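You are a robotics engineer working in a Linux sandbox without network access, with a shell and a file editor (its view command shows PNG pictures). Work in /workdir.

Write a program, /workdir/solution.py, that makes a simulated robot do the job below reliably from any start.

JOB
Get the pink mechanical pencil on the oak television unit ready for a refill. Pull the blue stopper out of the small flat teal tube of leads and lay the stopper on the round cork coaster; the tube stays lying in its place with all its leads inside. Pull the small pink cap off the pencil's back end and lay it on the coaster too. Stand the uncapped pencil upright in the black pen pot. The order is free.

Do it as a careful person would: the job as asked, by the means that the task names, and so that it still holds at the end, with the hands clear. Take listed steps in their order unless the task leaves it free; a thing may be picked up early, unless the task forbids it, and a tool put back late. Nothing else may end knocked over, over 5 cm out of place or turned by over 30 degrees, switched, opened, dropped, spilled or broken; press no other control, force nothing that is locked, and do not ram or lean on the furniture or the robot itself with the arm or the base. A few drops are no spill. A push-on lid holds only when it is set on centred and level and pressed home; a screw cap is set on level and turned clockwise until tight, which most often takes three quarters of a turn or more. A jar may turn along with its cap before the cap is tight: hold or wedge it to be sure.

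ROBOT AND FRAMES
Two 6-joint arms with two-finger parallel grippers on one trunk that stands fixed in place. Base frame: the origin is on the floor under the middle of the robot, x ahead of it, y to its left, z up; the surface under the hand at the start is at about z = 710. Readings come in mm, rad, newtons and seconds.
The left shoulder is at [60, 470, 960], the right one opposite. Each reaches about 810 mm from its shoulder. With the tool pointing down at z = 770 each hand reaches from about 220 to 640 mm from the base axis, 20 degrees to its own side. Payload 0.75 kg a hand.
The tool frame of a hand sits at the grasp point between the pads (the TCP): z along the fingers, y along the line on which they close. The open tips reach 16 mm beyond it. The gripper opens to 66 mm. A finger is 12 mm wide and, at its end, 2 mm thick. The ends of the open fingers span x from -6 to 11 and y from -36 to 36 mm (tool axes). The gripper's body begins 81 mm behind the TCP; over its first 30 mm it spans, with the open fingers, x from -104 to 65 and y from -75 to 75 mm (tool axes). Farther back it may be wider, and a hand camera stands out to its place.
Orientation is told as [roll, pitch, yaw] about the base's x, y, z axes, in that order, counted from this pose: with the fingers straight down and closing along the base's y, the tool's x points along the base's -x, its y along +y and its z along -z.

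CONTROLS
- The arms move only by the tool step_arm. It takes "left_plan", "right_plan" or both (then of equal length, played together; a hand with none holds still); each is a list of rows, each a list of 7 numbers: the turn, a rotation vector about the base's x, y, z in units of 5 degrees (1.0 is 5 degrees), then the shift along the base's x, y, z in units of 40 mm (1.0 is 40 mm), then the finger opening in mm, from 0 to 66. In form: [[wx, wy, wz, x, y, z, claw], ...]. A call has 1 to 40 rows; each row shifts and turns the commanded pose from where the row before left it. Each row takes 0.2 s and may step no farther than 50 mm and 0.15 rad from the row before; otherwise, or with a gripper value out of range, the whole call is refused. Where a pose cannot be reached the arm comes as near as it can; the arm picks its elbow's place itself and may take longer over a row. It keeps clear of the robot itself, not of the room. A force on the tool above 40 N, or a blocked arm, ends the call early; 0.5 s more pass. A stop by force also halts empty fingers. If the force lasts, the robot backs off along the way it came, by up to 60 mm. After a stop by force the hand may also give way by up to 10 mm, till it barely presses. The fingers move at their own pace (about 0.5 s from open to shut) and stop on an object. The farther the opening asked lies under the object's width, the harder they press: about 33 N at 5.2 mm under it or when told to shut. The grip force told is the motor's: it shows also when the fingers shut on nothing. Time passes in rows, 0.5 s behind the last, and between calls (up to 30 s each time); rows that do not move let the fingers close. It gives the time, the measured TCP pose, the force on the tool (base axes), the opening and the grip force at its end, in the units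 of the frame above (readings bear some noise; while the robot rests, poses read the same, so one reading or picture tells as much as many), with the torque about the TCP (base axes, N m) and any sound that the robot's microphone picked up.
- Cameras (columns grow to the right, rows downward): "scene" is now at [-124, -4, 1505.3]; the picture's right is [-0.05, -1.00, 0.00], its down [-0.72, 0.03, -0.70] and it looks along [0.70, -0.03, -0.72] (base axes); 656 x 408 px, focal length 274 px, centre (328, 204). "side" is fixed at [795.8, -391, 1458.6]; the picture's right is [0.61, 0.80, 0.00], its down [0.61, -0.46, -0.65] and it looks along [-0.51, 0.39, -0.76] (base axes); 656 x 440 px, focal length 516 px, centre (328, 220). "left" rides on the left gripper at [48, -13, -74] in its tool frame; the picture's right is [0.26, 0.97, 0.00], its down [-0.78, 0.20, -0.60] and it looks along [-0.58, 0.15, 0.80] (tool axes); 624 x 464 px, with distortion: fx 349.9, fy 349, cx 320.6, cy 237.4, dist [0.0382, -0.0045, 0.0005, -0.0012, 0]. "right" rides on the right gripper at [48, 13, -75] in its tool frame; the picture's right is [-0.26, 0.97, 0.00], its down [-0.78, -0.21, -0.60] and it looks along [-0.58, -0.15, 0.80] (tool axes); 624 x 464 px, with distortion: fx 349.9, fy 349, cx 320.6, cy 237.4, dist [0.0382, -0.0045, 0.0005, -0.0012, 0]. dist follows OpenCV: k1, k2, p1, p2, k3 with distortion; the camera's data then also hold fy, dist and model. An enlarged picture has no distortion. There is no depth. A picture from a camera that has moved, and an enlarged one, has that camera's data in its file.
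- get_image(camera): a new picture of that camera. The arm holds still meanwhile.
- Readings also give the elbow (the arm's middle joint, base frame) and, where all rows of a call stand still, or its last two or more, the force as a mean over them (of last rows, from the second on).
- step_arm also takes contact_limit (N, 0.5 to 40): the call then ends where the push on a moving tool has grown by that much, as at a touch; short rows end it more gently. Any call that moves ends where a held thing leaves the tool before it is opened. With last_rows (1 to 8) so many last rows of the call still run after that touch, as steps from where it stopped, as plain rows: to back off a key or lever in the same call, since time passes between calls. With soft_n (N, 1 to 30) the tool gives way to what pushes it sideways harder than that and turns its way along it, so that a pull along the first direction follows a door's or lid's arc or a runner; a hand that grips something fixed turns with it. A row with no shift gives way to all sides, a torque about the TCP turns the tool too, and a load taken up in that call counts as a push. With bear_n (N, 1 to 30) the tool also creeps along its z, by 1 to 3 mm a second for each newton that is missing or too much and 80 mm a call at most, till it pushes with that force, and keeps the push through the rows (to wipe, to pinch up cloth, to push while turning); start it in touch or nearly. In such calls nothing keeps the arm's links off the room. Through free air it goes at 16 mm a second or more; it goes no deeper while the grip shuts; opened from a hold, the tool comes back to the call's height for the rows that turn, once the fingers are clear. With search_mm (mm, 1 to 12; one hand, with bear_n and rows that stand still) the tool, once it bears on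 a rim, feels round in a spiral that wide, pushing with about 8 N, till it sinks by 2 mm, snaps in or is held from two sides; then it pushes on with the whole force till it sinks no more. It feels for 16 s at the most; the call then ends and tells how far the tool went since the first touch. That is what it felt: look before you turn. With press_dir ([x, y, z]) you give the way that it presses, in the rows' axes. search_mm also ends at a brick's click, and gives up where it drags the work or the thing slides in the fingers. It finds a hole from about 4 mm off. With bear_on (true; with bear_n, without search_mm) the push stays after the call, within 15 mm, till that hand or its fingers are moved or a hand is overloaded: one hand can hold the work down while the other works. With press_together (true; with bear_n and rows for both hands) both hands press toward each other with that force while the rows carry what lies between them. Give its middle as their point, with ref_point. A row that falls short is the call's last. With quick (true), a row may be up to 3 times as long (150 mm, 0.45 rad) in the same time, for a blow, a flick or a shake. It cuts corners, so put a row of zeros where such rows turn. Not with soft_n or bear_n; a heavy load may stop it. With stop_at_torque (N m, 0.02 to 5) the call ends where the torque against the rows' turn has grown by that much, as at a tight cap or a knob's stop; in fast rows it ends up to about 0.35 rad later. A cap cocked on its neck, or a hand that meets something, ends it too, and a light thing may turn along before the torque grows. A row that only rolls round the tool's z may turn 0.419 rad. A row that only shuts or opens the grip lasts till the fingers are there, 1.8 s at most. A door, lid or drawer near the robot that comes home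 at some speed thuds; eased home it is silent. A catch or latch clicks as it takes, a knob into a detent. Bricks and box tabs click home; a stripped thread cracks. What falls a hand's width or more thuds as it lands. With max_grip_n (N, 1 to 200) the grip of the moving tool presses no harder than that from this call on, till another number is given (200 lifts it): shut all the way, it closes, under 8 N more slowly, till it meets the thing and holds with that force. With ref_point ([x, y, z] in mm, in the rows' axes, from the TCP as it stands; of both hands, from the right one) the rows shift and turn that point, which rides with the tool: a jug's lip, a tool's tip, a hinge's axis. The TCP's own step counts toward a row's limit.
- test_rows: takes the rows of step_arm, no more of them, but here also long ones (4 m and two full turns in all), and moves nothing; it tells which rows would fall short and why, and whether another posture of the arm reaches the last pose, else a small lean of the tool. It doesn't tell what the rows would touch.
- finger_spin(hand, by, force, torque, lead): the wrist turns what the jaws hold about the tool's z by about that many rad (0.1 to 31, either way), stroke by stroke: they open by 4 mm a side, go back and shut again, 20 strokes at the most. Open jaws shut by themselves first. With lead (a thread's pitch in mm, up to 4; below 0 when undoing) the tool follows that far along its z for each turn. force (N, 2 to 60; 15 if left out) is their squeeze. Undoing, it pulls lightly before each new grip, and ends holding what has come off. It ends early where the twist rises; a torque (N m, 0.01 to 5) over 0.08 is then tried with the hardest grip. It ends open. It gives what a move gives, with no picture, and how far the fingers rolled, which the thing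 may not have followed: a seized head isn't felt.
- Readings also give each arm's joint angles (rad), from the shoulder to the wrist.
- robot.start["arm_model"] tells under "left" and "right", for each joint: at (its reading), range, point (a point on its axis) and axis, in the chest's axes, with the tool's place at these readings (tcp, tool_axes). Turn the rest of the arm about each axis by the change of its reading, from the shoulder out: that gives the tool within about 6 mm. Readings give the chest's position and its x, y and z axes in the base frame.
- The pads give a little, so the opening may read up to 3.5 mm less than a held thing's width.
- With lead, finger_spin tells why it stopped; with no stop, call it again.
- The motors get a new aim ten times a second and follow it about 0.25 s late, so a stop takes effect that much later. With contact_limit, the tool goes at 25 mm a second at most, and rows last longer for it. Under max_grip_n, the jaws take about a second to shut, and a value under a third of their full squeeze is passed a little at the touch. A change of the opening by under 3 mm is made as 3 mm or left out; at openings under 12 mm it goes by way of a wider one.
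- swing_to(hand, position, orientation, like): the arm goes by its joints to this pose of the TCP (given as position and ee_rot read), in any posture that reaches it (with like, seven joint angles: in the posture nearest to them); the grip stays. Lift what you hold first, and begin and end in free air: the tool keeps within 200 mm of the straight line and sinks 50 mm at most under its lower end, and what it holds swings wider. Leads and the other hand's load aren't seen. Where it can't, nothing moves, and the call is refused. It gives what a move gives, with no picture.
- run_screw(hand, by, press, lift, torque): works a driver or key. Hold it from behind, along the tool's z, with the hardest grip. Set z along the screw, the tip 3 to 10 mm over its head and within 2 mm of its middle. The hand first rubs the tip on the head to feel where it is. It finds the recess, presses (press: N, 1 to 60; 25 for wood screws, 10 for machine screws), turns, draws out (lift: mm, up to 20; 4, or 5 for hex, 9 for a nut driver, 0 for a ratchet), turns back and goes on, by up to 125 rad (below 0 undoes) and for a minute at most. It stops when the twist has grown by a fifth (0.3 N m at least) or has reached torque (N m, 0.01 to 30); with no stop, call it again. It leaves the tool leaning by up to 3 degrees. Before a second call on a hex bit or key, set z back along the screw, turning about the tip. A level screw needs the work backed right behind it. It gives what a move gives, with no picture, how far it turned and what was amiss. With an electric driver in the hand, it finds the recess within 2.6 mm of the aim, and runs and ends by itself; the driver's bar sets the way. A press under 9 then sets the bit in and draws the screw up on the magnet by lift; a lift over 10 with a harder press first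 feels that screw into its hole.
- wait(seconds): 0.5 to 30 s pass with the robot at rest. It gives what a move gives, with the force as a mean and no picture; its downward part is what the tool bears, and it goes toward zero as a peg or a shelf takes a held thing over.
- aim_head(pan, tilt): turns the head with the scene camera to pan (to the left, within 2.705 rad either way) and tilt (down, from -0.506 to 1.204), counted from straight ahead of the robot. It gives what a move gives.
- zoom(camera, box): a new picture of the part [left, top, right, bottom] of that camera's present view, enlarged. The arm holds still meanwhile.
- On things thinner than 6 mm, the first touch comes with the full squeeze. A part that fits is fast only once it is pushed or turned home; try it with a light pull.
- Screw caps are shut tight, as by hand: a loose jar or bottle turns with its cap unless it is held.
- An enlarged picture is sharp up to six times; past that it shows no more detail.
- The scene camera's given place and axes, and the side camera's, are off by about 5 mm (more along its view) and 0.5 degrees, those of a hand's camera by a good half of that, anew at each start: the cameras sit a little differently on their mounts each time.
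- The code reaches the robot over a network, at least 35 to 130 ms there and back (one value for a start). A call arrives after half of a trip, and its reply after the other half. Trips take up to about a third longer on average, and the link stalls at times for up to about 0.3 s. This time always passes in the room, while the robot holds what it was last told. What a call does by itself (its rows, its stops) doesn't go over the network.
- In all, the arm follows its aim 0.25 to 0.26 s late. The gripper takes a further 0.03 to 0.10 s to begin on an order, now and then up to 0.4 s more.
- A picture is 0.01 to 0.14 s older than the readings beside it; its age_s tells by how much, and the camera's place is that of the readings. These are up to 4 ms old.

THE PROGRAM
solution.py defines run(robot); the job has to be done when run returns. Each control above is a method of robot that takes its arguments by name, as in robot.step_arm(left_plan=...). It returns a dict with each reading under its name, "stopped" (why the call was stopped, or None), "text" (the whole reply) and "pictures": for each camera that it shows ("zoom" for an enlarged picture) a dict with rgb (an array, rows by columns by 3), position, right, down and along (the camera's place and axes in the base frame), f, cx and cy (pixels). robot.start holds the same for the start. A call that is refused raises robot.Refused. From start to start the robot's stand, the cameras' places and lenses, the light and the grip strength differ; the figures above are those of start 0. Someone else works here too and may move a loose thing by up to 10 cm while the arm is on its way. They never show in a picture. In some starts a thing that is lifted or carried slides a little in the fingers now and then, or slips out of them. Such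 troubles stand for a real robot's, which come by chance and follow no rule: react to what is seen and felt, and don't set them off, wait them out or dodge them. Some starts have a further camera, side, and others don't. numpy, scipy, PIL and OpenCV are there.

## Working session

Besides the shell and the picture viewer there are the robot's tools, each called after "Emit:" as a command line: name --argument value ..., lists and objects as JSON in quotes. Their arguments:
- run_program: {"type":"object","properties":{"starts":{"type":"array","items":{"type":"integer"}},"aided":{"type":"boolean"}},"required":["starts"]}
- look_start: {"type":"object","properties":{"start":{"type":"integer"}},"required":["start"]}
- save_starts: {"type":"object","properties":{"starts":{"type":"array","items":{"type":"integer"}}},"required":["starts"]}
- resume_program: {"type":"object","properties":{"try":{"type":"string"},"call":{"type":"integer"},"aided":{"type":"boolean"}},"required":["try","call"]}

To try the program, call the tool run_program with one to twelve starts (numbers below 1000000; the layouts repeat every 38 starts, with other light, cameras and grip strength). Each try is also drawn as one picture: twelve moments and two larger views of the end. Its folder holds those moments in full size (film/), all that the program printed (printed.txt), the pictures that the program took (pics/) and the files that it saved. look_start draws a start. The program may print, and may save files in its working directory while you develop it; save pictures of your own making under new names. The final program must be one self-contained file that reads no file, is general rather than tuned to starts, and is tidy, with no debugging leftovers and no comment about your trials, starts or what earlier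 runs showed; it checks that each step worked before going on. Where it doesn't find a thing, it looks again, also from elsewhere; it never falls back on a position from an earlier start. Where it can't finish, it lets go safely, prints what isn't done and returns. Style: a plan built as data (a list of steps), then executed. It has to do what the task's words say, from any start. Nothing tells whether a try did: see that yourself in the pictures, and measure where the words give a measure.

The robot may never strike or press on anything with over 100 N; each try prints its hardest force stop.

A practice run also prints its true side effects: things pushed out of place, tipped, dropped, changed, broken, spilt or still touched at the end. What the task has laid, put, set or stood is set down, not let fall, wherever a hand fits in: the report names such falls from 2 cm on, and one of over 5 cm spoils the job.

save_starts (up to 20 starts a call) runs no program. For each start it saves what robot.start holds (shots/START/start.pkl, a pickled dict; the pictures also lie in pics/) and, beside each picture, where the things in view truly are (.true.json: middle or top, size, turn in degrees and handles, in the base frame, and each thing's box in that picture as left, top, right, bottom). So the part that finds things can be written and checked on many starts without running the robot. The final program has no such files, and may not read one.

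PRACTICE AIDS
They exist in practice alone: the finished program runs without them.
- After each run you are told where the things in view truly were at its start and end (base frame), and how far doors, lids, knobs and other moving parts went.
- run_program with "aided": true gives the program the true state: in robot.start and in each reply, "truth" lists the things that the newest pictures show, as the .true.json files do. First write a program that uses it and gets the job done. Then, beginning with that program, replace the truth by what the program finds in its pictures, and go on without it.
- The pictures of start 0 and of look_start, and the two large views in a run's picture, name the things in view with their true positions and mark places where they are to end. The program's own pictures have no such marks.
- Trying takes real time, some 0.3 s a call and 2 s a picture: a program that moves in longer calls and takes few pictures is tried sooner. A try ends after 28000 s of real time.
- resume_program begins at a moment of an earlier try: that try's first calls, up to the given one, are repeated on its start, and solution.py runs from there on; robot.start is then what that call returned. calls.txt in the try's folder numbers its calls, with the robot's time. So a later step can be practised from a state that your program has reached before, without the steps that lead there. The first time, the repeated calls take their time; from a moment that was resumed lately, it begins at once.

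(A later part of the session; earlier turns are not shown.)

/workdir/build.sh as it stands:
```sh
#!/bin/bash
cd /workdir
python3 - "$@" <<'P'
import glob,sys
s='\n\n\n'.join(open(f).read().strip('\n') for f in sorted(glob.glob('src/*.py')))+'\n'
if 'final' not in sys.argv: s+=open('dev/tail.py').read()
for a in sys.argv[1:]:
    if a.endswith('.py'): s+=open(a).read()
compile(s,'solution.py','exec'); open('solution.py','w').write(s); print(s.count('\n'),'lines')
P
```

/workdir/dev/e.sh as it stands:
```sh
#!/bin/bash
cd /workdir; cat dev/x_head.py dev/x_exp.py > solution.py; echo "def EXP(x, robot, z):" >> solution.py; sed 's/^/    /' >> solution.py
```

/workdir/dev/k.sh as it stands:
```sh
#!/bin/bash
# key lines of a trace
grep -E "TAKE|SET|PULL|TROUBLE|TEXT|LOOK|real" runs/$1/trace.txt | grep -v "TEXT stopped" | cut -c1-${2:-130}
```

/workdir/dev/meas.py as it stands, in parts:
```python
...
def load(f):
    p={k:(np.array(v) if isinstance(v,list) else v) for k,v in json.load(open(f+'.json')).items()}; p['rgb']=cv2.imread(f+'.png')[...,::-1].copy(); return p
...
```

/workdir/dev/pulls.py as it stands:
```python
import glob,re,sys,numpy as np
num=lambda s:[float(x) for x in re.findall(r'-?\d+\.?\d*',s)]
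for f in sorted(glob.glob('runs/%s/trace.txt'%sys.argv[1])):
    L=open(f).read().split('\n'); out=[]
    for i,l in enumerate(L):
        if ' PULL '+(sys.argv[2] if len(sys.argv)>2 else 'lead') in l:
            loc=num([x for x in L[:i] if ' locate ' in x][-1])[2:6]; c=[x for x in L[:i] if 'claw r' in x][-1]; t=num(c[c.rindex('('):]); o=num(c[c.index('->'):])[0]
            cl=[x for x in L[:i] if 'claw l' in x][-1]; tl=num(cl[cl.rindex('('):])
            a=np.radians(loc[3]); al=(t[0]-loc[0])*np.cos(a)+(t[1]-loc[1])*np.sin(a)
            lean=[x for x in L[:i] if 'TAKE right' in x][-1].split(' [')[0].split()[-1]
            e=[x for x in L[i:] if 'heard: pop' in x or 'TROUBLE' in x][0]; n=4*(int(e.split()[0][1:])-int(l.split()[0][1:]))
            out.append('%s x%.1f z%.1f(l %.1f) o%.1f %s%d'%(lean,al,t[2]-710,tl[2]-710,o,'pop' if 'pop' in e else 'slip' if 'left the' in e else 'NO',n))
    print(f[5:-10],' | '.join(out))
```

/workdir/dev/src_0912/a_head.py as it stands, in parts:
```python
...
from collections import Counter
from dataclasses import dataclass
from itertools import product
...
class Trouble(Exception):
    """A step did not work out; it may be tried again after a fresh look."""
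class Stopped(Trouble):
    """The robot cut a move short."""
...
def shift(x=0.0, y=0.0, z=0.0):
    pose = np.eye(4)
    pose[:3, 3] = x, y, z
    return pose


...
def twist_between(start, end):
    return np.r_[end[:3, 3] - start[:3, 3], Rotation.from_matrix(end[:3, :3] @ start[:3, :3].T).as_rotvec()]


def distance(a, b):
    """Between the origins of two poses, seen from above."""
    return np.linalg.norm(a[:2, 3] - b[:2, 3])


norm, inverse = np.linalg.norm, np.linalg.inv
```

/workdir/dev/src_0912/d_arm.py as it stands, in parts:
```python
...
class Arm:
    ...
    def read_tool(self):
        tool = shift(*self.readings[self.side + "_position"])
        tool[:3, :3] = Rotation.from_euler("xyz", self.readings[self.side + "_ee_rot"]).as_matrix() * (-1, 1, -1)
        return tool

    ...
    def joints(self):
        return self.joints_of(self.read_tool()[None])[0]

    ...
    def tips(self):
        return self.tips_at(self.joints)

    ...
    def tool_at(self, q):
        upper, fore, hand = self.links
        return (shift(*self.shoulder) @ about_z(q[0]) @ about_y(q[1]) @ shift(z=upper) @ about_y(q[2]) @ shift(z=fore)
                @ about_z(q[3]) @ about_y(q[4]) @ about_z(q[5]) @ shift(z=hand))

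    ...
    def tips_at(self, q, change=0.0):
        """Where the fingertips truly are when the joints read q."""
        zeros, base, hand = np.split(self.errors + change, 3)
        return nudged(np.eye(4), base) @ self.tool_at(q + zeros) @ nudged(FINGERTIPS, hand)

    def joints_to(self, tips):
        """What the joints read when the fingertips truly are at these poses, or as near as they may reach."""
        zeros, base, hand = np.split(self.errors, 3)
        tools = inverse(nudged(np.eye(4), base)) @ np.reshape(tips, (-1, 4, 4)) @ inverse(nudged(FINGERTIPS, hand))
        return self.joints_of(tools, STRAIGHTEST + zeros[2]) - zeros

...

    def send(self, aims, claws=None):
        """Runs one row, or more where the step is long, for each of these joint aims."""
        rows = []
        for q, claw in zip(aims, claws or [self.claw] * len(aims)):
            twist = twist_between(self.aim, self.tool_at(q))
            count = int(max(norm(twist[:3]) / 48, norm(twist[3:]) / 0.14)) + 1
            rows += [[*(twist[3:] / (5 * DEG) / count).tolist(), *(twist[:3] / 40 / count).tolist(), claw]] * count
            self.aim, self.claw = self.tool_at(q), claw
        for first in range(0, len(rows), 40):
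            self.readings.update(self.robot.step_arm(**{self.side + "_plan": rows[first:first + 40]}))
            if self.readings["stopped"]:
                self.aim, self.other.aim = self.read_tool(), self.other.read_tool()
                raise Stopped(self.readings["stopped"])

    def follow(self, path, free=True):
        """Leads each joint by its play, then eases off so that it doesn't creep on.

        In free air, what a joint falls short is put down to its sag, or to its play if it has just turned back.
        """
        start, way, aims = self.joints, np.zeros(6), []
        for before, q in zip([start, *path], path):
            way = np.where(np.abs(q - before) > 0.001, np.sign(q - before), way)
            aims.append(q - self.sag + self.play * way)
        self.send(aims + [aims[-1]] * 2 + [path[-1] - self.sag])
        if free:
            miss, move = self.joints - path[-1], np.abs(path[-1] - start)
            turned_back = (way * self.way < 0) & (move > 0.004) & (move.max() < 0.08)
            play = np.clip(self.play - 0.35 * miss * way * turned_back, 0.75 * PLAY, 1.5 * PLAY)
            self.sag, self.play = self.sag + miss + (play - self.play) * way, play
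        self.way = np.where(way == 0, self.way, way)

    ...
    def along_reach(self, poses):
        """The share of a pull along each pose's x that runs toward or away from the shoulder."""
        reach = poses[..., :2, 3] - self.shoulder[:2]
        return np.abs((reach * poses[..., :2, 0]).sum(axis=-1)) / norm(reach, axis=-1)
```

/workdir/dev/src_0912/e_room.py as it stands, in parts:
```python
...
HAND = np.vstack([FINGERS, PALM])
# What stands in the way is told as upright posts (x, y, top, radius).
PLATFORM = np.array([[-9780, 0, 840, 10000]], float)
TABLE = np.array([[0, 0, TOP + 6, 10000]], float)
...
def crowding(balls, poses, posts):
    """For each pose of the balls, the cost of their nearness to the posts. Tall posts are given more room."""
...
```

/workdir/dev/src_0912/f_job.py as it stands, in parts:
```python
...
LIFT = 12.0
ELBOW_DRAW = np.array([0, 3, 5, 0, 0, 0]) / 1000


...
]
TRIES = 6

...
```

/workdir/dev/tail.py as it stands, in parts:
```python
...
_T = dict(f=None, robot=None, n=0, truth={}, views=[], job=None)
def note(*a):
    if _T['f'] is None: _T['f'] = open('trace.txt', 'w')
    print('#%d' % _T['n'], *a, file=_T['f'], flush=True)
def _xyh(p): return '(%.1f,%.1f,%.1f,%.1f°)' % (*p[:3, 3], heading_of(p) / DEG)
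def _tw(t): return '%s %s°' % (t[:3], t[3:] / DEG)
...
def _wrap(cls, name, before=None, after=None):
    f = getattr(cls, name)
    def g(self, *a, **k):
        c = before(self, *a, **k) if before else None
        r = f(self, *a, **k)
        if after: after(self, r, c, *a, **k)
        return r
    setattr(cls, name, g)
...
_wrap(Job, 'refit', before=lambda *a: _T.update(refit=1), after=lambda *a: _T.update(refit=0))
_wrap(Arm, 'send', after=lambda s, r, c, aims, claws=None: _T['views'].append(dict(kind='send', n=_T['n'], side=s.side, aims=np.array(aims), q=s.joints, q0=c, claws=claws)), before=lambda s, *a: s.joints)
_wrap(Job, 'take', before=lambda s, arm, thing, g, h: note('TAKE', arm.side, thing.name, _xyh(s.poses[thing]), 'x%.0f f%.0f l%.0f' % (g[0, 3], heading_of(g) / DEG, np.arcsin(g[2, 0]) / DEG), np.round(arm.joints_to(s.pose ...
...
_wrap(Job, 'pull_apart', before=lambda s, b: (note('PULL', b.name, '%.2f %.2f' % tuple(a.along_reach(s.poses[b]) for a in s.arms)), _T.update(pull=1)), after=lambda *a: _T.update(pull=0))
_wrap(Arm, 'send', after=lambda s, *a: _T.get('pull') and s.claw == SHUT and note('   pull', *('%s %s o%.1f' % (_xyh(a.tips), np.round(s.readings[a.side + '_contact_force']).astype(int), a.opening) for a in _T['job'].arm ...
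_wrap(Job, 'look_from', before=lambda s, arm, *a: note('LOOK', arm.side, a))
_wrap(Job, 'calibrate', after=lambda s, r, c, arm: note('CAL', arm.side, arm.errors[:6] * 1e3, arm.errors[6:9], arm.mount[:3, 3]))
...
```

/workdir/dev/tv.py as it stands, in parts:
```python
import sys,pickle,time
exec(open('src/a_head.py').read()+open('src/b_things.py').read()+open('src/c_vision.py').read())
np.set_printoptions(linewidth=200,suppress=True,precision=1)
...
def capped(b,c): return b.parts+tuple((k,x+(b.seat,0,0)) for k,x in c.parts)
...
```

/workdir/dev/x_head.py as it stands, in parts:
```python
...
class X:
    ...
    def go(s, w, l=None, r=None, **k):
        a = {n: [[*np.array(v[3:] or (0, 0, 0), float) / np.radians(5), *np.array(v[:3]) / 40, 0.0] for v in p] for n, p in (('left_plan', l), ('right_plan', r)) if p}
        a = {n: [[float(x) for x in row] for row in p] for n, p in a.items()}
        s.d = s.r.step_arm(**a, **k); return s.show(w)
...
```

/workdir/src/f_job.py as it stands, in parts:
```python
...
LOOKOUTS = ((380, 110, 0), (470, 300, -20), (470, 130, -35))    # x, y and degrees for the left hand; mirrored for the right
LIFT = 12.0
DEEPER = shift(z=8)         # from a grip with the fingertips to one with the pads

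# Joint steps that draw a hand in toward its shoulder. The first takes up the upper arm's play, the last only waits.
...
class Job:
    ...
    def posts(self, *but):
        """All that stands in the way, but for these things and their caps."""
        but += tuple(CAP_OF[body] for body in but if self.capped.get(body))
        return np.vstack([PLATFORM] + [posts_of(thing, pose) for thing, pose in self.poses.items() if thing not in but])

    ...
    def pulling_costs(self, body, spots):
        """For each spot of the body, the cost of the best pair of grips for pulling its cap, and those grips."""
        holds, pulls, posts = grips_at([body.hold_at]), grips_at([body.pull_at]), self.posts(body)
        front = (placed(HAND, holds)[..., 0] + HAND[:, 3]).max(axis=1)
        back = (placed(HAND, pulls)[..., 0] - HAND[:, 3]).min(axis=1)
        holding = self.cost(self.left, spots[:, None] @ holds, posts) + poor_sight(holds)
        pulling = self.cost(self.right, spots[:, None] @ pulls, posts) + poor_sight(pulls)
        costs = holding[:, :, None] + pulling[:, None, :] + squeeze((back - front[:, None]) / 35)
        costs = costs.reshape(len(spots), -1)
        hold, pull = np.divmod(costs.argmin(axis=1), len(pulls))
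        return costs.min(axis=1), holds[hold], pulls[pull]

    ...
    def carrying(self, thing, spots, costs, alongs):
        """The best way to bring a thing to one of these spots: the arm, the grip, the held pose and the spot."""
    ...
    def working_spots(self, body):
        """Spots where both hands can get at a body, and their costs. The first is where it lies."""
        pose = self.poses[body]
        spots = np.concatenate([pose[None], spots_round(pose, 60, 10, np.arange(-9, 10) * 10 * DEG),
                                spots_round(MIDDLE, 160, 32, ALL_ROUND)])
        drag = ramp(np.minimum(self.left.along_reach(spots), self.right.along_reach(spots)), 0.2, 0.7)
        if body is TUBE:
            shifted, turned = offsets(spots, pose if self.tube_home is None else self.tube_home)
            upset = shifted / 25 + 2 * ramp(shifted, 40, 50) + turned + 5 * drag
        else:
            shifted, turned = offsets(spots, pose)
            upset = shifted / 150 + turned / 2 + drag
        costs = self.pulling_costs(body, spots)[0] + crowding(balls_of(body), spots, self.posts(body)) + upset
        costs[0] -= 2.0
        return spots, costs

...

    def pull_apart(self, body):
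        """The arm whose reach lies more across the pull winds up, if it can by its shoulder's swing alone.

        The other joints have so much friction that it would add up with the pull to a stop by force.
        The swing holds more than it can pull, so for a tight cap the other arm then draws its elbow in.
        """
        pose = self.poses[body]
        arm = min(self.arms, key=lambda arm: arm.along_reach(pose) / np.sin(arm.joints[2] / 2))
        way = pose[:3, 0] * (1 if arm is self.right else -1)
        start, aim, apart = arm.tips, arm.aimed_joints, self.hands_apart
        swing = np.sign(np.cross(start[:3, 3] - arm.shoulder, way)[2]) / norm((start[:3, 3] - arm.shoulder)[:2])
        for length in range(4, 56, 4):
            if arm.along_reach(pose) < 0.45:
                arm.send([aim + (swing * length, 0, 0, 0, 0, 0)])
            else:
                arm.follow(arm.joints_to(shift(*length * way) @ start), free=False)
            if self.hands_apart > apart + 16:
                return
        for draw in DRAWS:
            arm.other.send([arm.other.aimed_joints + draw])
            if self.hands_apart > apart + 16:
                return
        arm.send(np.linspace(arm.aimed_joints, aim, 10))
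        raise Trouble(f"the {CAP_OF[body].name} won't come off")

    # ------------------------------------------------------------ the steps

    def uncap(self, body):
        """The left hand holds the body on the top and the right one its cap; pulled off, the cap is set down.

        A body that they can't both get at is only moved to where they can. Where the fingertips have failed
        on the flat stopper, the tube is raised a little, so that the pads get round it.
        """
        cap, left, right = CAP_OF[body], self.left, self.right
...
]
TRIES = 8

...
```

View /workdir/dev/o.png

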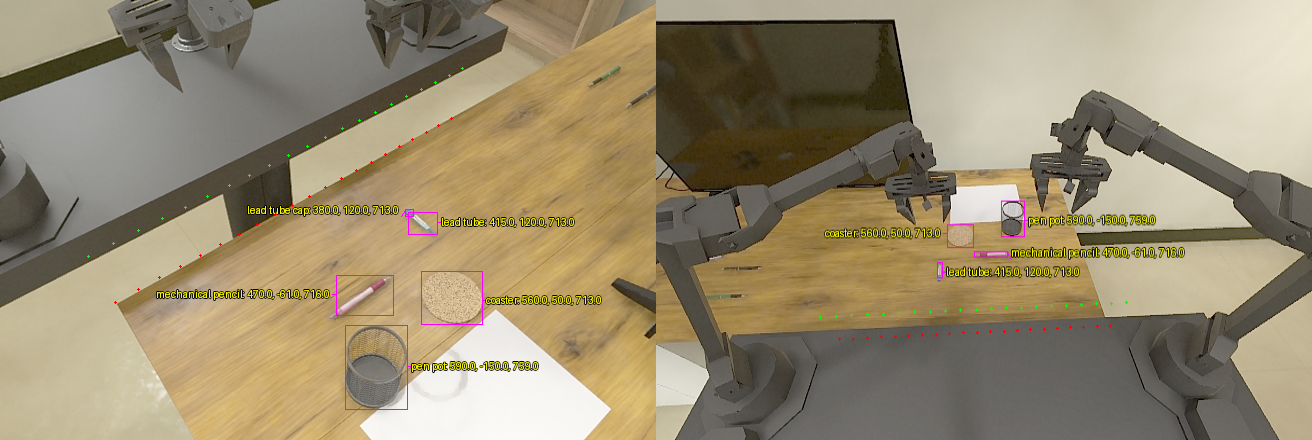

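```bash
cd /workdir && python3 - <<'P'
import json,numpy as np,cv2
def ray(n,u,v):
    c=json.load(open(f'start0/pics/000_{n}.json')); return np.array(c['position']), np.array(c['along'])+np.array(c['right'])*(u-c['cx'])/c['f']+np.array(c['down'])*(v-c['cy'])/c['f']
s=cv2.imread('start0/pics/000_scene.png').astype(int); d=cv2.imread('start0/pics/000_side.png').astype(int)
col=s[280:320,300].sum(1); v=280+np.argmin(np.diff(col)); print('scene edge',v)
col=d[140:230,200].sum(1); print(np.diff(col)[np.abs(np.diff(col))>8], 140+np.nonzero(np.abs(np.diff(col))>8)[0])
o1,r1=ray('scene',300,v+1)
for v2 in range(170,215,6):
    o2,r2=ray('side',200,v2); t=np.linalg.solve(np.array([r1[[0,2]],-r2[[0,2]]]).T,(o2-o1)[[0,2]]); print(v2,(o1+t[0]*r1).round())
P
```

```text
scene edge 292
[  13 -144  -37   13  -16   29  208  121  -31] [175 176 177 178 202 203 204 205 206]
170 [191.  50. 872.]
176 [195.  50. 864.]
182 [199.  51. 856.]
188 [203.  52. 847.]
194 [207.  52. 839.]
200 [211.  53. 831.]
206 [215.  54. 822.]
212 [219.  55. 814.]
```

```bash
cd /workdir && python3 dev/pulls.py '0[123]*' pencil | grep -v '[0-9] $' | tail -22; grep -h "PULL pencil" runs/029*/trace.txt | cut -d' ' -f2- | sort | uniq -c
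```

```text
010_start6 l21 x67.8 z3.4(l 4.8) o6.6 pop20
011_start40 l21 x69.5 z4.1(l 4.3) o6.5 pop28
011_start41 l21 x69.8 z4.4(l 5.3) o6.7 pop28
011_start42 l21 x69.9 z4.7(l 6.2) o6.5 pop24
011_start44 l21 x71.2 z1.5(l 4.3) o6.6 pop20
011_start45 l21 x72.1 z3.1(l 3.7) o6.6 pop24
013_start40 l21 x69.4 z3.4(l 4.4) o6.5 pop28
013_start42 l21 x69.4 z4.6(l 5.8) o6.5 pop20
013_start43 l34 x69.4 z4.1(l 4.4) o6.5 pop28
013_start44 l21 x70.5 z1.8(l 4.7) o6.6 pop20
013_start48 l28 x69.6 z4.8(l 5.3) o6.6 pop16
013_start49 l12 x71.2 z2.3(l 2.2) o6.6 pop28
029_start42 l21 x70.0 z4.9(l 5.9) o6.5 pop20
029_start50 l21 x70.6 z3.5(l 4.8) o6.5 pop16
029_start51 l34 x71.1 z2.9(l 4.0) o6.7 pop24
029_start53 l21 x71.2 z2.5(l 3.9) o6.5 pop24
029_start54 l21 x70.9 z2.4(l 3.9) o6.4 pop20
029_start56 l21 x71.9 z1.7(l 2.3) o6.5 pop32
029_start57 l21 x72.0 z1.8(l 4.5) o6.4 pop28
029_start59 l21 x70.0 z1.2(l 4.4) o6.6 pop24
029_start60 l21 x69.9 z3.9(l 5.7) o6.6 pop36
      1 PULL pencil 0.72 0.75
      1 PULL pencil 0.80 0.72
      1 PULL pencil 0.82 0.72
      1 PULL pencil 0.87 0.61
      1 PULL pencil 0.90 0.57
      1 PULL pencil 0.91 0.54
      1 PULL pencil 0.92 0.59
      1 PULL pencil 0.92 0.60
      1 PULL pencil 0.94 0.54
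```

```bash
cd /workdir && cp dev/src_0912/f_job.py src/f_job.py && python3 - <<'P'
s=open('src/f_job.py').read()
s=s.replace('''ELBOW_DRAW = np.array([0, 3, 5, 0, 0, 0]) / 1000
''','')
old=s[s.index('    def pull_apart(self, body):'):s.index('    # ------------------------------------------------------------ the steps')]
new='''    def pull_apart(self, body):
        """First slowly; a cap that holds out gets a short tug, against which the pads hold more."""
        hands = self.left.tips, self.right.tips
        pull = self.wind_up(body)
'''
new='''    def pulls(self, body):
        """Pulls harder and harder, and at last with a short tug, against which the pads hold more.

        The arm whose reach lies more across the pull winds up, if it can by its shoulder's swing alone:
        the other joints have so much friction that it would add up with the pull to a stop by force.
        """
        pose = self.poses[body]
        arm = min(self.arms, key=lambda arm: arm.along_reach(pose) / np.sin(arm.joints[2] / 2))
        way = pose[:3, 0] * (1 if arm is self.right else -1)
        start, aim = arm.tips, arm.aimed_joints
        swing = np.sign(np.cross(start[:3, 3] - arm.shoulder, way)[2]) / norm((start[:3, 3] - arm.shoulder)[:2])
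        for length in range(4, 48, 4):
            if arm.along_reach(pose) < 0.45:
                yield arm.send([aim + (swing * length, 0, 0, 0, 0, 0)])
            else:
                yield arm.follow(arm.joints_to(shift(*length * way) @ start), free=False)
'''
new='''    def pull_apart(self, body):
        """The arm whose reach lies more across the pull winds up, if it can by its shoulder's swing alone.

        The other joints have so much friction that it would add up with the pull to a stop by force.
        A cap that holds out gets a short tug, against which the pads hold more than against a slow pull.
        """
        pose = self.poses[body]
        arm = min(self.arms, key=lambda arm: arm.along_reach(pose) / np.sin(arm.joints[2] / 2))
        way = pose[:3, 0] * (1 if arm is self.right else -1)
        start, aim, parted = arm.tips, arm.aimed_joints, self.hands_apart + 16
        swing = np.sign(np.cross(start[:3, 3] - arm.shoulder, way)[2]) / norm((start[:3, 3] - arm.shoulder)[:2])
        for length in range(4, 48, 4):
            if arm.along_reach(pose) < 0.45:
                arm.send([aim + (swing * length, 0, 0, 0, 0, 0)])
            else:
                arm.follow(arm.joints_to(shift(*length * way) @ start), free=False)
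            if self.hands_apart > parted:
                return
        self.right.tug(self.room_behind(body))
        if self.hands_apart < parted or not (self.left.is_holding and self.right.is_holding):
            raise Trouble(f"the {CAP_OF[body].name} didn't come off")

    @property
    def hands_apart(self):
        return distance(self.left.tips, self.right.tips)

    def room_behind(self, body):
        """The longest clear step for the right hand, away from the body and a little up."""
        steps = np.arange(40, 91, 10)[:, None] * (self.poses[body][:3, 0] + (0, 0, 0.2))
        costs = crowding(HAND, np.array([shift(*step) @ self.right.tips for step in steps]), self.posts(body))
        return steps[max(np.sum(np.maximum.accumulate(costs) < 3) - 1, 0)]

'''
s=s.replace(old,new)
s=s.replace("TRIES = 6","TRIES = 8")
open('src/f_job.py','w').write(s)

s=open('src/e_room.py').read()
s=s.replace("PLATFORM = np.array([[-9780, 0, 840, 10000]], float)","PLATFORM = np.array([[-9800, 0, 862, 10000]], float)     # the slab that bears the arms")
open('src/e_room.py','w').write(s)

s=open('src/d_arm.py').read()
old=s[s.index("        for first in range(0, len(rows), 40):"):s.index("    def follow(self")]
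new='''        for first in range(0, len(rows), 40):
            self.play_rows(rows[first:first + 40])

    def play_rows(self, rows, quick=False):
        self.readings.update(self.robot.step_arm(**{self.side + "_plan": rows}, quick=quick))
        if self.readings["stopped"]:
            self.aim, self.other.aim = self.read_tool(), self.other.read_tool()
            raise Stopped(self.readings["stopped"])

    def tug(self, step):
        """One quick shift. It may well end in a stop; what has come of it shows in the readings."""
        self.aim = shift(*step) @ self.aim
        with suppress(Stopped):
            self.play_rows([[0.0, 0.0, 0.0, *(step / 40).tolist(), self.claw]], quick=True)

'''
s=s.replace(old,new)
open('src/d_arm.py','w').write(s)
s=open('src/a_head.py').read()
s=s.replace("from dataclasses","from contextlib import suppress\nfrom dataclasses")
open('src/a_head.py','w').write(s)
s=open('dev/tail.py').read()
if 'TUG' not in s:
    s=s.replace("_wrap(Job, 'look_from'","_wrap(Arm, 'tug', before=lambda s, step: note('TUG', step), after=lambda s, *a: note('   pull', *('%s %s o%.1f' % (_xyh(a.tips), np.round(s.readings[a.side + '_contact_force']).astype(int), a.opening) for a in _T['job'].arms), np.round(s.joints * 100)))\n_wrap(Job, 'look_from'")
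    open('dev/tail.py','w').write(s)
P
sed -i 's/TAKE|SET|PULL/TAKE|SET|TUG|PULL/' dev/k.sh; ./build.sh
```

```text
1290 lines
```

Emit:
run_program --starts '[42,57,58,60]' --aided true

```text
start 42: the program ran to its end; ended at 708 s after 437 calls; force stops 0; side effects: none; picture: runs/079_start42/film.png
truly, at the start (base frame, mm): lead tube middle [415.0, 120.0, 713.0], turned -90.0 degrees; pink pencil button middle [469.0, -129.0, 715.0], slid to -0.0 (shut 0.0, open 3.0); mechanical pencil middle [470.0, -61.0, 716.0], turned 0.0 degrees; pen pot middle [590.0, -150.0, 759.0], turned -90.0 degrees; lead tube cap middle [380.0, 120.0, 713.0], turned -90.0 degrees; fine pencil lead middle [416.0, 118.0, 712.0], turned -90.0 degrees; coaster middle [560.0, 50.0, 713.0], turned -90.0 degrees; pencil cap middle [469.0, -133.0, 715.0], turned 0.0 degrees
truly, at the end (base frame, mm): lead tube middle [413.0, 119.0, 713.0], turned -90.0 degrees; pink pencil button middle [557.0, -140.0, 842.0], slid to -0.0 (shut 0.0, open 3.0); mechanical pencil middle [564.0, -142.0, 774.0], turned 99.0 degrees; pen pot middle [590.0, -150.0, 759.0], turned -90.0 degrees
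truly, parts that move: pink pencil button slides from 0 (shut) to 3 (open) mm: -0 at the start, -0 to -0 on the way, -0 at the end
Done.

start 57: the program ran to its end; ended at 688 s after 431 calls; force stops 0; side effects: none; picture: runs/079_start57/film.png
truly, at the start (base frame, mm): lead tube middle [465.0, 120.0, 713.0], turned -90.0 degrees; pink pencil button middle [519.0, -129.0, 715.0], slid to -0.0 (shut 0.0, open 3.0); mechanical pencil middle [520.0, -61.0, 716.0], turned 0.0 degrees; pen pot middle [640.0, -150.0, 759.0], turned -90.0 degrees; lead tube cap middle [430.0, 120.0, 713.0], turned -90.0 degrees; pencil cap middle [519.0, -133.0, 715.0], turned 0.0 degrees; coaster middle [610.0, 50.0, 713.0], turned -90.0 degrees
truly, at the end (base frame, mm): lead tube middle [464.0, 120.0, 713.0], turned -90.0 degrees; pink pencil button middle [604.0, -153.0, 841.0], slid to -0.0 (shut 0.0, open 3.0); mechanical pencil middle [615.0, -151.0, 774.0], turned 66.0 degrees; pen pot middle [641.0, -150.0, 759.0], turned -90.0 degrees
truly, parts that move: pink pencil button slides from 0 (shut) to 3 (open) mm: -0 at the start, -0 to -0 on the way, -0 at the end; wood door turns from 0 (shut) to 100 (open) degrees: 0 at the start, 0 to 0 on the way, 0 at the end
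Done.

start 58: the program ran to its end; ended at 1075 s after 686 calls; force stops 1, the hardest at 40 N; side effects: none; picture: runs/079_start58/film.png
truly, at the start (base frame, mm): lead tube middle [415.0, 120.0, 713.0], turned -90.0 degrees; pink pencil button middle [469.0, -129.0, 715.0], slid to -0.0 (shut 0.0, open 3.0); mechanical pencil middle [470.0, -61.0, 716.0], turned 0.0 degrees; pen pot middle [590.0, -150.0, 759.0], turned -90.0 degrees; lead tube cap middle [380.0, 120.0, 713.0], turned -90.0 degrees; fine pencil lead middle [414.0, 119.0, 712.0], turned -90.0 degrees; fine pencil lead middle [416.0, 118.0, 712.0], turned -90.0 degrees; coaster middle [560.0, 50.0, 713.0], turned -90.0 degrees
truly, at the end (base frame, mm): lead tube middle [414.0, 120.0, 713.0], turned -91.0 degrees; pink pencil button middle [557.0, -142.0, 842.0], slid to -0.0 (shut 0.0, open 3.0); mechanical pencil middle [563.0, -142.0, 774.0], turned 96.0 degrees; pen pot middle [590.0, -150.0, 759.0], turned -90.0 degrees
truly, parts that move: pink pencil button slides from 0 (shut) to 3 (open) mm: -0 at the start, -0 to -0 on the way, -0 at the end
Trying to pull the stopper out of the tube: the stopper didn't come off
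Trying to pull the stopper out of the tube: the stopper didn't come off
Trying to pull the stopper out of the tube: the stopper didn't come off
Done.

start 60: the program ran to its end; ended at 688 s after 452 calls; force stops 0; side effects: none; picture: runs/079_start60/film.png
truly, at the start (base frame, mm): lead tube middle [515.0, 120.0, 713.0], turned -90.0 degrees; pink pencil button middle [569.0, -129.0, 715.0], slid to -0.0 (shut 0.0, open 3.0); mechanical pencil middle [570.0, -61.0, 716.0], turned 0.0 degrees; pen pot middle [690.0, -150.0, 759.0], turned -90.0 degrees; lead tube cap middle [480.0, 120.0, 713.0], turned -90.0 degrees
truly, at the end (base frame, mm): lead tube middle [515.0, 121.0, 713.0], turned -90.0 degrees; pink pencil button middle [654.0, -152.0, 842.0], slid to -0.0 (shut 0.0, open 3.0); mechanical pencil middle [663.0, -148.0, 774.0], turned 65.0 degrees; pen pot middle [690.0, -150.0, 759.0], turned -90.0 degrees
truly, parts that move: pink pencil button slides from 0 (shut) to 3 (open) mm: -0 at the start, -0 to -0 on the way, -0 at the end; wood door turns from 0 (shut) to 100 (open) degrees: 0 at the start, 0 to 0 on the way, 0 at the end
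Done.
```

```bash
cd /workdir && for s in 42 57 58 60; do echo == $s; python3 - $s <<'P'
import sys,re
L=open('runs/079_start%s/trace.txt'%sys.argv[1]).read().split('\n')
for i,l in enumerate(L):
    if ' TUG ' in l:
        print([x for x in L[:i] if ' locate ' in x][-1][:48], [x for x in L[:i] if 'claw r' in x][-1].split('->')[1], [x for x in L[:i] if 'claw l' in x][-1].split('->')[1])
        print('  ',re.sub(' +',' ',L[i-1])[:130]); print('  ',l)
        for x in L[i+1:i+5]:
            if ' pull ' in x or 'STOPPED' in x or 'heard' in x: print('  ',re.sub(' +',' ',x)[:140])
P
done; python3 dev/pulls.py '079*'
```

```text
== 42
#98 locate 0.69 (437.3,123.8,710.0,-139.4°) move  10.9 33.0 (410.1,99.7,716.4,40.6°)  11.1 33.3 (456.5,138.9,715.4,-139.7°)
   #110 pull (459.9,141.1,716.7,-137.9°) [-18 -12 6] o11.1 (414.3,100.3,718.7,40.7°) [5 4 0] o10.9 d61.1
   #110 TUG [-68.4 -58.5  18. ]
   #111 TEXT heard: pop
   #111 pull (475.2,161.7,715.4,-135.7°) [-8 -1 9] o11.1 (340.8,38.2,716.0,40.1°) [ 5 15 -11] o11.1 [ 119. 103. 139. -94. 35. -179.]
== 57
#94 locate 0.59 (437.1,104.3,710.0,-138.9°) move  10.8 33.0 (407.6,78.2,713.2,40.8°)  11.0 33.3 (455.1,120.0,711.2,-139.5°)
   #106 pull (459.9,123.8,714.5,-137.4°) [ -7 -16 2] o11.0 (413.3,79.8,717.9,41.0°) [ 6 4 -3] o10.8 d64.0
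   #106 TUG [-67.8 -59.2  18. ]
   #107 TEXT heard: pop
   #107 pull (481.2,152.8,711.8,-134.8°) [ 2 -1 1] o11.0 (341.1,20.3,722.4,40.7°) [ 7 14 -10] o10.8 [ 110. 99. 142. -74. 29. -204.]
== 58
#97 locate 0.66 (421.0,123.0,710.0,-140.3°) move  10.8 32.5 (390.9,97.5,714.3,39.7°)  11.1 32.8 (438.3,137.5,713.4,-140.2°)
   #109 pull (444.3,140.9,716.8,-137.9°) [-14 -14 5] o11.1 (397.8,98.3,718.8,39.8°) [ 9 7 -4] o10.8 d63.0
   #109 TUG [-46.2 -38.3  12. ]
   #110 STOPPED stopped in row 1 (right hand): the held thing left the tool; the commanded pose is now the measured one
   #110 pull (467.3,170.0,713.4,-135.1°) [ 4 -2 0] o11.1 (345.5,53.7,713.9,39.7°) [-2 -5 0] o0.0 [ 119. 111. 123. -83. 41. -199.]
#189 locate 0.65 (410.7,112.1,710.0,-145.4°) mov  10.8 32.5 (378.4,90.5,713.5,34.4°)  11.1 33.0 (428.9,125.3,713.0,-144.8°)
   #201 pull (433.9,129.5,715.5,-142.5°) [-20 -8 4] o11.1 (384.8,91.6,717.6,34.7°) [ 8 6 -4] o10.8 d62.1
   #201 TUG [-32.9 -22.7   8. ]
   #202 STOPPED stopped in row 1 (right hand): the force on the tool passed its limit at 40 N (the readings are from after the stop); the comma
   #202 pull (435.8,128.7,716.3,-142.2°) [ 4 -3 0] o11.1 (382.6,90.0,726.5,34.5°) [ -8 -20 7] o0.3 [ 117. 121. 96. -73. 52. -208.]
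#251 locate 0.65 (414.4,115.2,710.0,-141.8°) mov  10.8 33.0 (383.0,91.5,714.0,38.4°)  11.1 33.1 (434.3,130.1,713.3,-141.8°)
   #263 pull (439.4,135.2,718.0,-139.5°) [-11 -14 2] o11.1 (390.6,92.6,718.4,38.5°) [ 7 6 -2] o10.8 d64.7
   #263 TUG [-39.3 -30.9  10. ]
   #264 STOPPED stopped in row 1 (right hand): the held thing left the tool; the commanded pose is now the measured one
   #264 pull (460.6,162.5,715.0,-137.1°) [ 4 -1 0] o11.1 (346.4,56.7,713.6,38.2°) [-2 -6 3] o0.3 [ 120. 112. 120. -84. 44. -196.]
#345 locate 0.67 (415.2,125.1,710.0,-137.1°) mov  10.8 33.0 (387.6,99.1,713.8,42.9°)  11.1 32.5 (431.7,141.0,713.5,-136.7°)
   #357 pull (437.0,145.8,717.4,-134.3°) [-22 -9 4] o11.1 (393.5,101.2,719.2,42.9°) [ 5 4 -3] o10.8 d62.3
   #357 TUG [-51.3 -47.6  14. ]
   #358 TEXT heard: pop
   #358 pull (458.1,174.4,714.5,-131.6°) [-10 4 2] o11.1 (336.0,47.8,716.5,42.6°) [ 8 17 -12] o10.8 [ 119. 107. 130. -86. 36. -200.]
== 60
#99 locate 0.71 (427.3,92.9,710.0,-134.8°) moved  10.8 30.3 (401.1,65.6,713.6,44.8°)  11.2 29.9 (448.9,111.4,714.9,-135.1°)
   #111 pull (453.1,115.4,717.1,-133.1°) [-13 -14 4] o11.2 (405.9,68.4,717.7,45.2°) [ 8 10 -5] o10.8 d66.7
   #111 TUG [-63.4 -63.9  18. ]
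   #112 TEXT heard: pop
   #112 pull (473.9,140.1,714.9,-130.7°) [-4 0 5] o11.2 (341.5,2.1,722.8,44.6°) [ 5 13 -10] o10.8 [ 114. 94. 151. -64. 27. -215.]
079_start42 l34 x36.3 z6.4(l 5.4) o10.9 pop48
079_start57 l34 x39.4 z3.2(l 1.2) o10.8 pop48
079_start58 l34 x39.4 z4.3(l 3.4) o10.8 slip48 | l34 x38.9 z3.5(l 3.0) o10.8 NO48 | l34 x39.3 z4.0(l 3.3) o10.8 slip48 | l34 x37.9 z3.8(l 3.5) o10.8 pop48
079_start60 l28 x37.8 z3.6(l 4.9) o10.8 pop48
```

```bash
cd /workdir && python3 - <<'P'
s=open('src/f_job.py').read()
s=s.replace('''LIFT = 12.0
''','''LIFT = 12.0
TUG = np.array([100.0, 0, 20])      # the longest tug on a cap, in its body's frame
''')
s=s.replace('''        costs = holding[:, :, None] + pulling[:, None, :]''','''        if body is TUBE:
            reached = np.isfinite(pulling)
            tugged = spots[:, None] @ shift(*0.85 * TUG) @ pulls
            pulling[reached] += np.minimum(crowding(HAND, tugged[reached], posts), 6)
        costs = holding[:, :, None] + pulling[:, None, :]''')
s=s.replace('''        steps = np.arange(40, 91, 10)[:, None] * (self.poses[body][:3, 0] + (0, 0, 0.2))
''','''        steps = np.linspace(0.4, 1.0, 7)[:, None] * (self.poses[body][:3, :3] @ TUG)
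''')
open('src/f_job.py','w').write(s)
P
./build.sh; ls dev; cat > dev/spots.py <<'P'
import sys,pickle,time,numpy as np,glob
sys.path.insert(0,'.')
import importlib.util
sp=importlib.util.spec_from_file_location('s','solution.py'); s=importlib.util.module_from_spec(sp); sp.loader.exec_module(s)
s.note=lambda *a:None
class R: start=pickle.load(open(sorted(glob.glob('shots/*/start.pkl'))[0],'rb'))
for dx,dy in ((0,0),(50,0),(50,50),(100,0)):
    j=s.Job(R); L=s.lying
    j.poses={s.TUBE:L(417+dx,120+dy,np.pi),s.PENCIL:L(470+dx,-63+dy,-np.pi/2),s.POT:L(590+dx,-150+dy),s.COASTER:L(560+dx,50+dy)}
    for b,c in s.CAP_OF.items(): j.poses[c]=j.poses[b]@s.shift(b.seat); j.capped[b]=True
    t=time.time(); spots,costs=j.working_spots(s.TUBE)
    arm,grip,held,spot=j.carrying(s.TUBE,spots[1:],costs[1:],s.TUBE.carry_at)
    c,h,p=j.pulling_costs(s.TUBE,spot[None])
    print(dx,dy,s._xyh(spot),'%.1f'%c[0],np.round(j.right.joints_to(spot@p[0])[0],2),np.round(j.left.joints_to(spot@h[0])[0],2),[round(float(s.crowding(s.HAND,(spot@s.shift(*k*s.TUG)@p[0])[None],j.posts(s.TUBE))[0]),1) for k in (.7,.8,.9,1)],'%.1fs'%(time.time()-t))
P
python3 dev/spots.py
```

```text
1295 lines
a1.py
align.py
caps.py
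e.sh
fit.py
heights.py
k.sh
lib.py
loc.py
meas.py
mv.py
o.png
plan.py
pp.py
pulls.py
pulls2.py
pulls3.py
r.sh
ramp.py
s.png
scenes0.png
scenes12.png
scenes24.png
scenes36.png
sheet.py
src_0912
summ.py
sv.py
tail.py
tips.py
tv.py
v1.py
vw.py
x_deep.py
x_exp.py
x_first.py
x_head.py
x_pot.py
0 0 (427.0,120.0,710.0,-130.0°) 1.9 [ 1.1  1.2  0.9 -0.3  0.4 -2.7] [-0.5  1.1  1.1 -0.6  1.1 -1.1] [0.0, 0.0, 0.2, 1.1] 2.8s
50 0 (447.0,110.0,710.0,-140.0°) 2.4 [ 1.1  1.3  0.9 -0.5  0.5 -2.4] [-0.6  1.2  0.8 -0.4  1.2 -1.1] [0.0, 0.4, 1.9, 4.6] 2.2s
50 50 (432.0,128.0,710.0,-135.0°) 1.9 [ 1.1  1.3  0.8 -0.4  0.5 -2.6] [-0.5  1.2  1.  -0.5  1.1 -1. ] [0.0, 0.4, 1.7, 4.1] 2.1s
100 0 (432.0,96.0,710.0,-135.0°) 1.6 [ 1.   1.2  0.9 -0.2  0.5 -2.7] [-0.6  1.2  0.9 -0.5  1.2 -1.1] [0.0, 0.0, 0.8, 2.5] 1.7s
```

```bash
cd /workdir && python3 - <<'P'
s=open('src/f_job.py').read()
s=s.replace('''        if body is TUBE:
            reached = np.isfinite(pulling)
            tugged = spots[:, None] @ shift(*0.85 * TUG) @ pulls
            pulling[reached] += np.minimum(crowding(HAND, tugged[reached], posts), 6)
''','')
old=s[s.index('    def room_behind'):s.index('    # ------------------------------------------------------------ the steps')]
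new='''    def room_behind(self, body):
        """The right arm's joints after the longest tug for which there is room."""
        ends = [self.right.stiff_wristed(share * self.poses[body][:3, :3] @ TUG) for share in np.linspace(0.4, 1, 7)]
        costs = crowding(HAND, np.array([self.right.tips_at(q) for q in ends]), self.posts(body))
        return ends[max(np.sum(np.maximum.accumulate(costs) < 3) - 1, 0)]

'''
s=s.replace(old,new).replace("TUG = np.array([100.0, 0, 20])","TUG = np.array([120.0, 0, 24])")
open('src/f_job.py','w').write(s)
s=open('src/d_arm.py').read()
old=s[s.index("    def send(self"):s.index("    def follow(self")]
new='''    def stiff_wristed(self, step):
        """The joints at which the shoulder and the elbow alone have shifted the fingertips by this step."""
        q, goal = self.joints, self.tips[:3, 3] + step
        for _ in range(4):
            here = self.tips_at(q)[:3, 3]
            slope = np.column_stack([self.tips_at(q + 1e-3 * way)[:3, 3] - here for way in np.eye(6)[:3]]) / 1e-3
            q[:3] += np.linalg.solve(slope, goal - here)
        return q

    def send(self, aims, claws=None, quick=False):
        """Runs one row, or more where the step is long, for each of these joint aims."""
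        rows = []
        for q, claw in zip(aims, claws or [self.claw] * len(aims)):
            twist = twist_between(self.aim, self.tool_at(q))
            count = int(max(norm(twist[:3]) / 48, norm(twist[3:]) / 0.14) / (3 if quick else 1)) + 1
            rows += [[*(twist[3:] / (5 * DEG) / count).tolist(), *(twist[:3] / 40 / count).tolist(), claw]] * count
            self.aim, self.claw = self.tool_at(q), claw
        for first in range(0, len(rows), 40):
            self.readings.update(self.robot.step_arm(**{self.side + "_plan": rows[first:first + 40]}, quick=quick))
            if self.readings["stopped"]:
                self.aim, self.other.aim = self.read_tool(), self.other.read_tool()
                raise Stopped(self.readings["stopped"])

    def tug(self, q):
        """One quick move to these joints. It may well end in a stop; what has come of it shows in the readings."""
        with suppress(Stopped):
            self.send([self.aimed_joints + q - self.joints], quick=True)

'''
s=s.replace(old,new)
open('src/d_arm.py','w').write(s)
s=open('dev/tail.py').read()
s=s.replace("before=lambda s, step: note('TUG', step)","before=lambda s, q: note('TUG', _tw(twist_between(s.tips, s.tips_at(q))), np.round((q - s.joints) * 100))")
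s=s.replace("after=lambda s, r, c, aims, claws=None:","after=lambda s, r, c, aims, claws=None, **k:").replace("before=lambda s, *a: s.joints)","before=lambda s, *a, **k: s.joints)").replace("_wrap(Arm, 'send', after=lambda s, *a: _T.get","_wrap(Arm, 'send', after=lambda s, *a, **k: _T.get")
open('dev/tail.py','w').write(s)
s=open('dev/spots.py').read()
s=s[:s.index("    print(dx,dy")]+'''    q=j.right.joints_to(spot@p[0])[0]; j.right.read_tool=lambda q=q,a=j.right:a.tool_at(q)
    ends=[j.right.stiff_wristed(k*spot[:3,:3]@s.TUG) for k in (.7,.8,.9,1,1.15)]
    print(dx,dy,s._xyh(spot),'%.1f'%c[0],q,s.crowding(s.HAND,np.array([j.right.tips_at(e) for e in ends]),j.posts(s.TUBE)),(ends[3]-q)*100,s._tw(s.twist_between(j.right.tips,j.right.tips_at(ends[3]))))
'''
open('dev/spots.py','w').write(s)
P
./build.sh; python3 dev/spots.py
```

```text
1296 lines
0 0 (417.0,120.0,710.0,-140.0°) 0.3 [ 1.1  1.2  0.9 -0.5  0.5 -2.3] [inf inf inf inf inf] [  9.2 -30.9  49.1  -0.   -0.    0. ] [-91.9 -77.1  24. ] [-9.6  4.1  5.2]°
50 0 (437.0,110.0,710.0,-140.0°) 0.7 [ 1.1  1.2  0.9 -0.5  0.5 -2.4] [1.2 3.6 inf inf inf] [  8.3 -31.3  49.7  -0.   -0.    0. ] [-91.9 -77.1  24. ] [-9.5  4.5  4.7]°
50 50 (432.0,128.0,710.0,-135.0°) 1.0 [ 1.1  1.3  0.9 -0.4  0.5 -2.6] [0.  0.7 2.5 5.4 inf] [  6.4 -32.8  52.2   0.   -0.    0. ] [-84.9 -84.9  24. ] [-10.    4.9   3.6]°
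100 0 (432.0,128.0,710.0,-135.0°) 1.0 [ 1.1  1.3  0.9 -0.4  0.5 -2.6] [0.  0.7 2.5 5.4 inf] [  6.4 -32.8  52.2   0.   -0.    0. ] [-84.9 -84.9  24. ] [-10.    4.9   3.6]°
```

```bash
cd /workdir && python3 - <<'P'
s=open('src/f_job.py').read()
s=s.replace('''        costs = holding[:, :, None] + pulling[:, None, :]''','''        if body is TUBE:
            reached = np.isfinite(pulling)
            tugged = spots[:, None] @ shift(*0.75 * TUG) @ pulls
            pulling[reached] += np.minimum(crowding(HAND, tugged[reached], posts), 6)
        costs = holding[:, :, None] + pulling[:, None, :]''')
open('src/f_job.py','w').write(s)
P
cat > dev/x_first.py <<'P'

PLAN = PLAN[:1]
TRIES = 3
P
./build.sh dev/x_first.py; python3 dev/spots.py
```

```text
1303 lines
0 0 (427.0,120.0,710.0,-130.0°) 2.0 [ 1.1  1.2  0.9 -0.3  0.4 -2.7] [0.  0.  0.6 2.1 inf] [  4.1 -32.3  51.    0.    0.    0. ] [-77.1 -91.9  24. ] [-9.4  5.1  2.3]°
50 0 (457.0,110.0,710.0,-140.0°) 3.0 [ 1.   1.3  0.8 -0.4  0.5 -2.5] [0.  0.  0.5 2.2 inf] [  7.5 -32.5  51.8   0.    0.    0. ] [-91.9 -77.1  24. ] [-9.8  5.1  4.3]°
50 50 (437.0,140.0,710.0,-130.0°) 4.2 [ 1.1  1.3  0.8 -0.2  0.5 -2.8] [0.  0.  0.  0.1 2. ] [  4.  -34.5  55.1   0.    0.    0. ] [-77.1 -91.9  24. ] [-10.4   5.6   2.3]°
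100 0 (432.0,96.0,710.0,-135.0°) 2.1 [ 1.   1.2  0.9 -0.2  0.5 -2.7] [0.  0.1 1.2 3.4 inf] [  5.8 -31.   49.4  -0.   -0.    0. ] [-84.9 -84.9  24. ] [-9.3  5.1  3.3]°
```

Emit:
run_program --starts '[58,55]' --aided true

```text
start 58: the program ran to its end; ended at 214 s after 137 calls; force stops 0; side effects: lead tube was pushed out of place; picture: runs/080_start58/film.png
truly, at the start (base frame, mm): lead tube middle [415.0, 120.0, 713.0], turned -90.0 degrees; pink pencil button middle [469.0, -129.0, 715.0], slid to -0.0 (shut 0.0, open 3.0); mechanical pencil middle [470.0, -61.0, 716.0], turned 0.0 degrees; pen pot middle [590.0, -150.0, 759.0], turned -90.0 degrees; lead tube cap middle [380.0, 120.0, 713.0], turned -90.0 degrees; fine pencil lead middle [414.0, 119.0, 712.0], turned -90.0 degrees; fine pencil lead middle [416.0, 118.0, 712.0], turned -90.0 degrees; coaster middle [560.0, 50.0, 713.0], turned -90.0 degrees
truly, at the end (base frame, mm): lead tube middle [456.0, 148.0, 713.0], turned -36.0 degrees; pink pencil button middle [469.0, -129.0, 715.0], slid to -0.0 (shut 0.0, open 3.0); mechanical pencil middle [470.0, -61.0, 716.0], turned 0.0 degrees; pen pot middle [590.0, -150.0, 759.0], turned -90.0 degrees; fine pencil lead middle [452.0, 147.0, 712.0], turned -36.0 degrees; fine pencil lead middle [453.0, 146.0, 712.0], turned -36.0 degrees; fine pencil lead middle [451.0, 144.0, 712.0], turned -36.0 degrees; fine pencil lead middle [453.0, 144.0, 712.0], turned -36.0 degrees; fine pencil lead middle [451.0, 143.0, 712.0], turned -36.0 degrees; fine pencil lead middle [455.0, 145.0, 712.0], turned -36.0 degrees; pencil cap middle [469.0, -133.0, 715.0], turned 0.0 degrees; lead tube cap middle [383.0, 59.0, 713.0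], turned -59.0 degrees
truly, parts that move: pink pencil button slides from 0 (shut) to 3 (open) mm: -0 at the start, -0 to -0 on the way, -0 at the end
Done.

start 55: the program ran to its end; ended at 242 s after 162 calls; force stops 0; side effects: lead tube was pushed out of place; picture: runs/080_start55/film.png
truly, at the start (base frame, mm): lead tube middle [465.0, 170.0, 713.0], turned -90.0 degrees; pink pencil button middle [519.0, -79.0, 715.0], slid to -0.0 (shut 0.0, open 3.0); mechanical pencil middle [520.0, -11.0, 716.0], turned 0.0 degrees; pen pot middle [640.0, -100.0, 759.0], turned -90.0 degrees; lead tube cap middle [430.0, 170.0, 713.0], turned -90.0 degrees; coaster middle [610.0, 100.0, 713.0], turned -90.0 degrees
truly, at the end (base frame, mm): lead tube middle [445.0, 108.0, 713.0], turned -47.0 degrees; pink pencil button middle [519.0, -79.0, 715.0], slid to -0.0 (shut 0.0, open 3.0); mechanical pencil middle [520.0, -11.0, 716.0], turned 0.0 degrees; pen pot middle [640.0, -100.0, 759.0], turned -90.0 degrees; fine pencil lead middle [444.0, 110.0, 712.0], turned -47.0 degrees; fine pencil lead middle [442.0, 107.0, 712.0], turned -47.0 degrees; fine pencil lead middle [444.0, 108.0, 712.0], turned -47.0 degrees; fine pencil lead middle [442.0, 105.0, 712.0], turned -47.0 degrees; fine pencil lead middle [444.0, 106.0, 712.0], turned -47.0 degrees; fine pencil lead middle [447.0, 107.0, 712.0], turned -46.0 degrees; lead tube cap middle [420.0, 84.0, 713.0], turned -47.0 degrees; pencil cap middle [519.0, -83.0, 715.0], turned 0.0 degrees
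truly, parts that move: pink pencil button slides from 0 (shut) to 3 (open) mm: -0 at the start, -0 to -0 on the way, -0 at the end
Trying to pull the stopper out of the tube: the stopper didn't come off
Not done, or not seen to be done: pull the stopper out of the tube
```

```bash
cd /workdir && cat > dev/tugs.py <<'P'
import sys,re,glob
for f in sorted(glob.glob('runs/%s/trace.txt'%sys.argv[1])):
  L=open(f).read().split('\n'); print('==',f[5:-10])
  for i,l in enumerate(L):
    if ' TUG ' in l:
        print([x for x in L[:i] if ' locate ' in x][-1][:46], [x for x in L[:i] if 'claw r' in x][-1].split('->')[1], l.split(' TUG')[1][:22])
        for x in L[i+1:i+6]:
            if (' pull ' in x and x.endswith(']')) or 'STOPPED' in x or 'heard' in x: print('    ',re.sub(' +',' ',x)[:130 if 'pull' in x else 70])
P
python3 dev/tugs.py '080*'; dev/k.sh 080_start55 110
```

```text
== 080_start55
#98 locate 0.63 (432.6,126.5,710.0,-131.2°) mo  10.9 29.6 (406.0,97.1,713.0,48.9°)  [-79.  -90.3  24. ] [
     #111 STOPPED stopped in row 1 (right hand): the held thing left the to
     #111 pull (473.2,177.9,713.5,-126.0°) [-5 2 0] o11.2 (326.4,5.7,732.6,52.3°) [-1 0 1] o0.0 [ 112. 95. 140. -31. 43. -275.]
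== 080_start58
#97 locate 0.65 (429.8,124.4,710.0,-131.3°) mo  10.8 33.6 (403.8,94.8,713.9,48.5°)  [-79.2 -90.1  24. ] [
     #110 TEXT heard: pop
     #110 pull (471.1,174.7,713.2,-126.0°) [-5 2 5] o11.1 (327.6,6.1,731.0,52.4°) [ 7 14 -10] o10.8 [ 113. 95. 140. -37. 43. -267.]
#7 LOOK left (380, 110, 0)
#13 LOOK right (380, 110, 0)
#23 TAKE left lead tube (470.6,168.7,710.0,179.7°) x12 f0 l12 [-60. 115.  98. -13. 115. -53.]
#51 SET left lead tube (430.6,128.7,710.0,-130.3°) [ -68.  105.  121.  -27.   86. -136.]
#64 TAKE left lead tube (432.7,126.6,710.0,-130.8°) x-24 f0 l28 [ -50.  113.  112.  -56.  103. -102.]
#81 TAKE right lead tube (432.1,126.3,710.0,-130.7°) x39 f180 l34 [ 108.  126.   88.  -32.   43. -276.]
#99 PULL lead tube 0.03 0.99
#110 TUG [-79.  -90.3  24. ] [-9.7  5.2  2.6]° [  4. -33.  53.   0.   0.   0.]
#111 TROUBLE stopped in row 1 (right hand): the held thing left the tool; the commanded pose is now the measur
#111 TROUBLE the stopper didn't come off
#126 TAKE left lead tube (459.5,158.7,710.0,-126.3°) x-12 f180 l28 [-84. 113. 111.  54. 105. 106.]
#149 SET left lead tube (449.5,108.7,710.0,-136.3°) [-93. 118. 100.  54. 106. 117.]
#162 real 487 s, cpu 17
```

```bash
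cd /workdir && dev/e.sh <<'P'
x.go('w36', l=[x.swing(12) for i in range(3)])
u = np.array(x.d['right_position']) - x.d['left_position']; u[2] = 0; u /= np.linalg.norm(u)
x.go('tug', l=[x.swing(110), x.swing(-110)], r=[tuple(140 * u + (0, 0, 20)), tuple(-30 * u)], quick=True)
print(x.d['stopped'], x.d['clock'])
P
```

```text
(no output)
```

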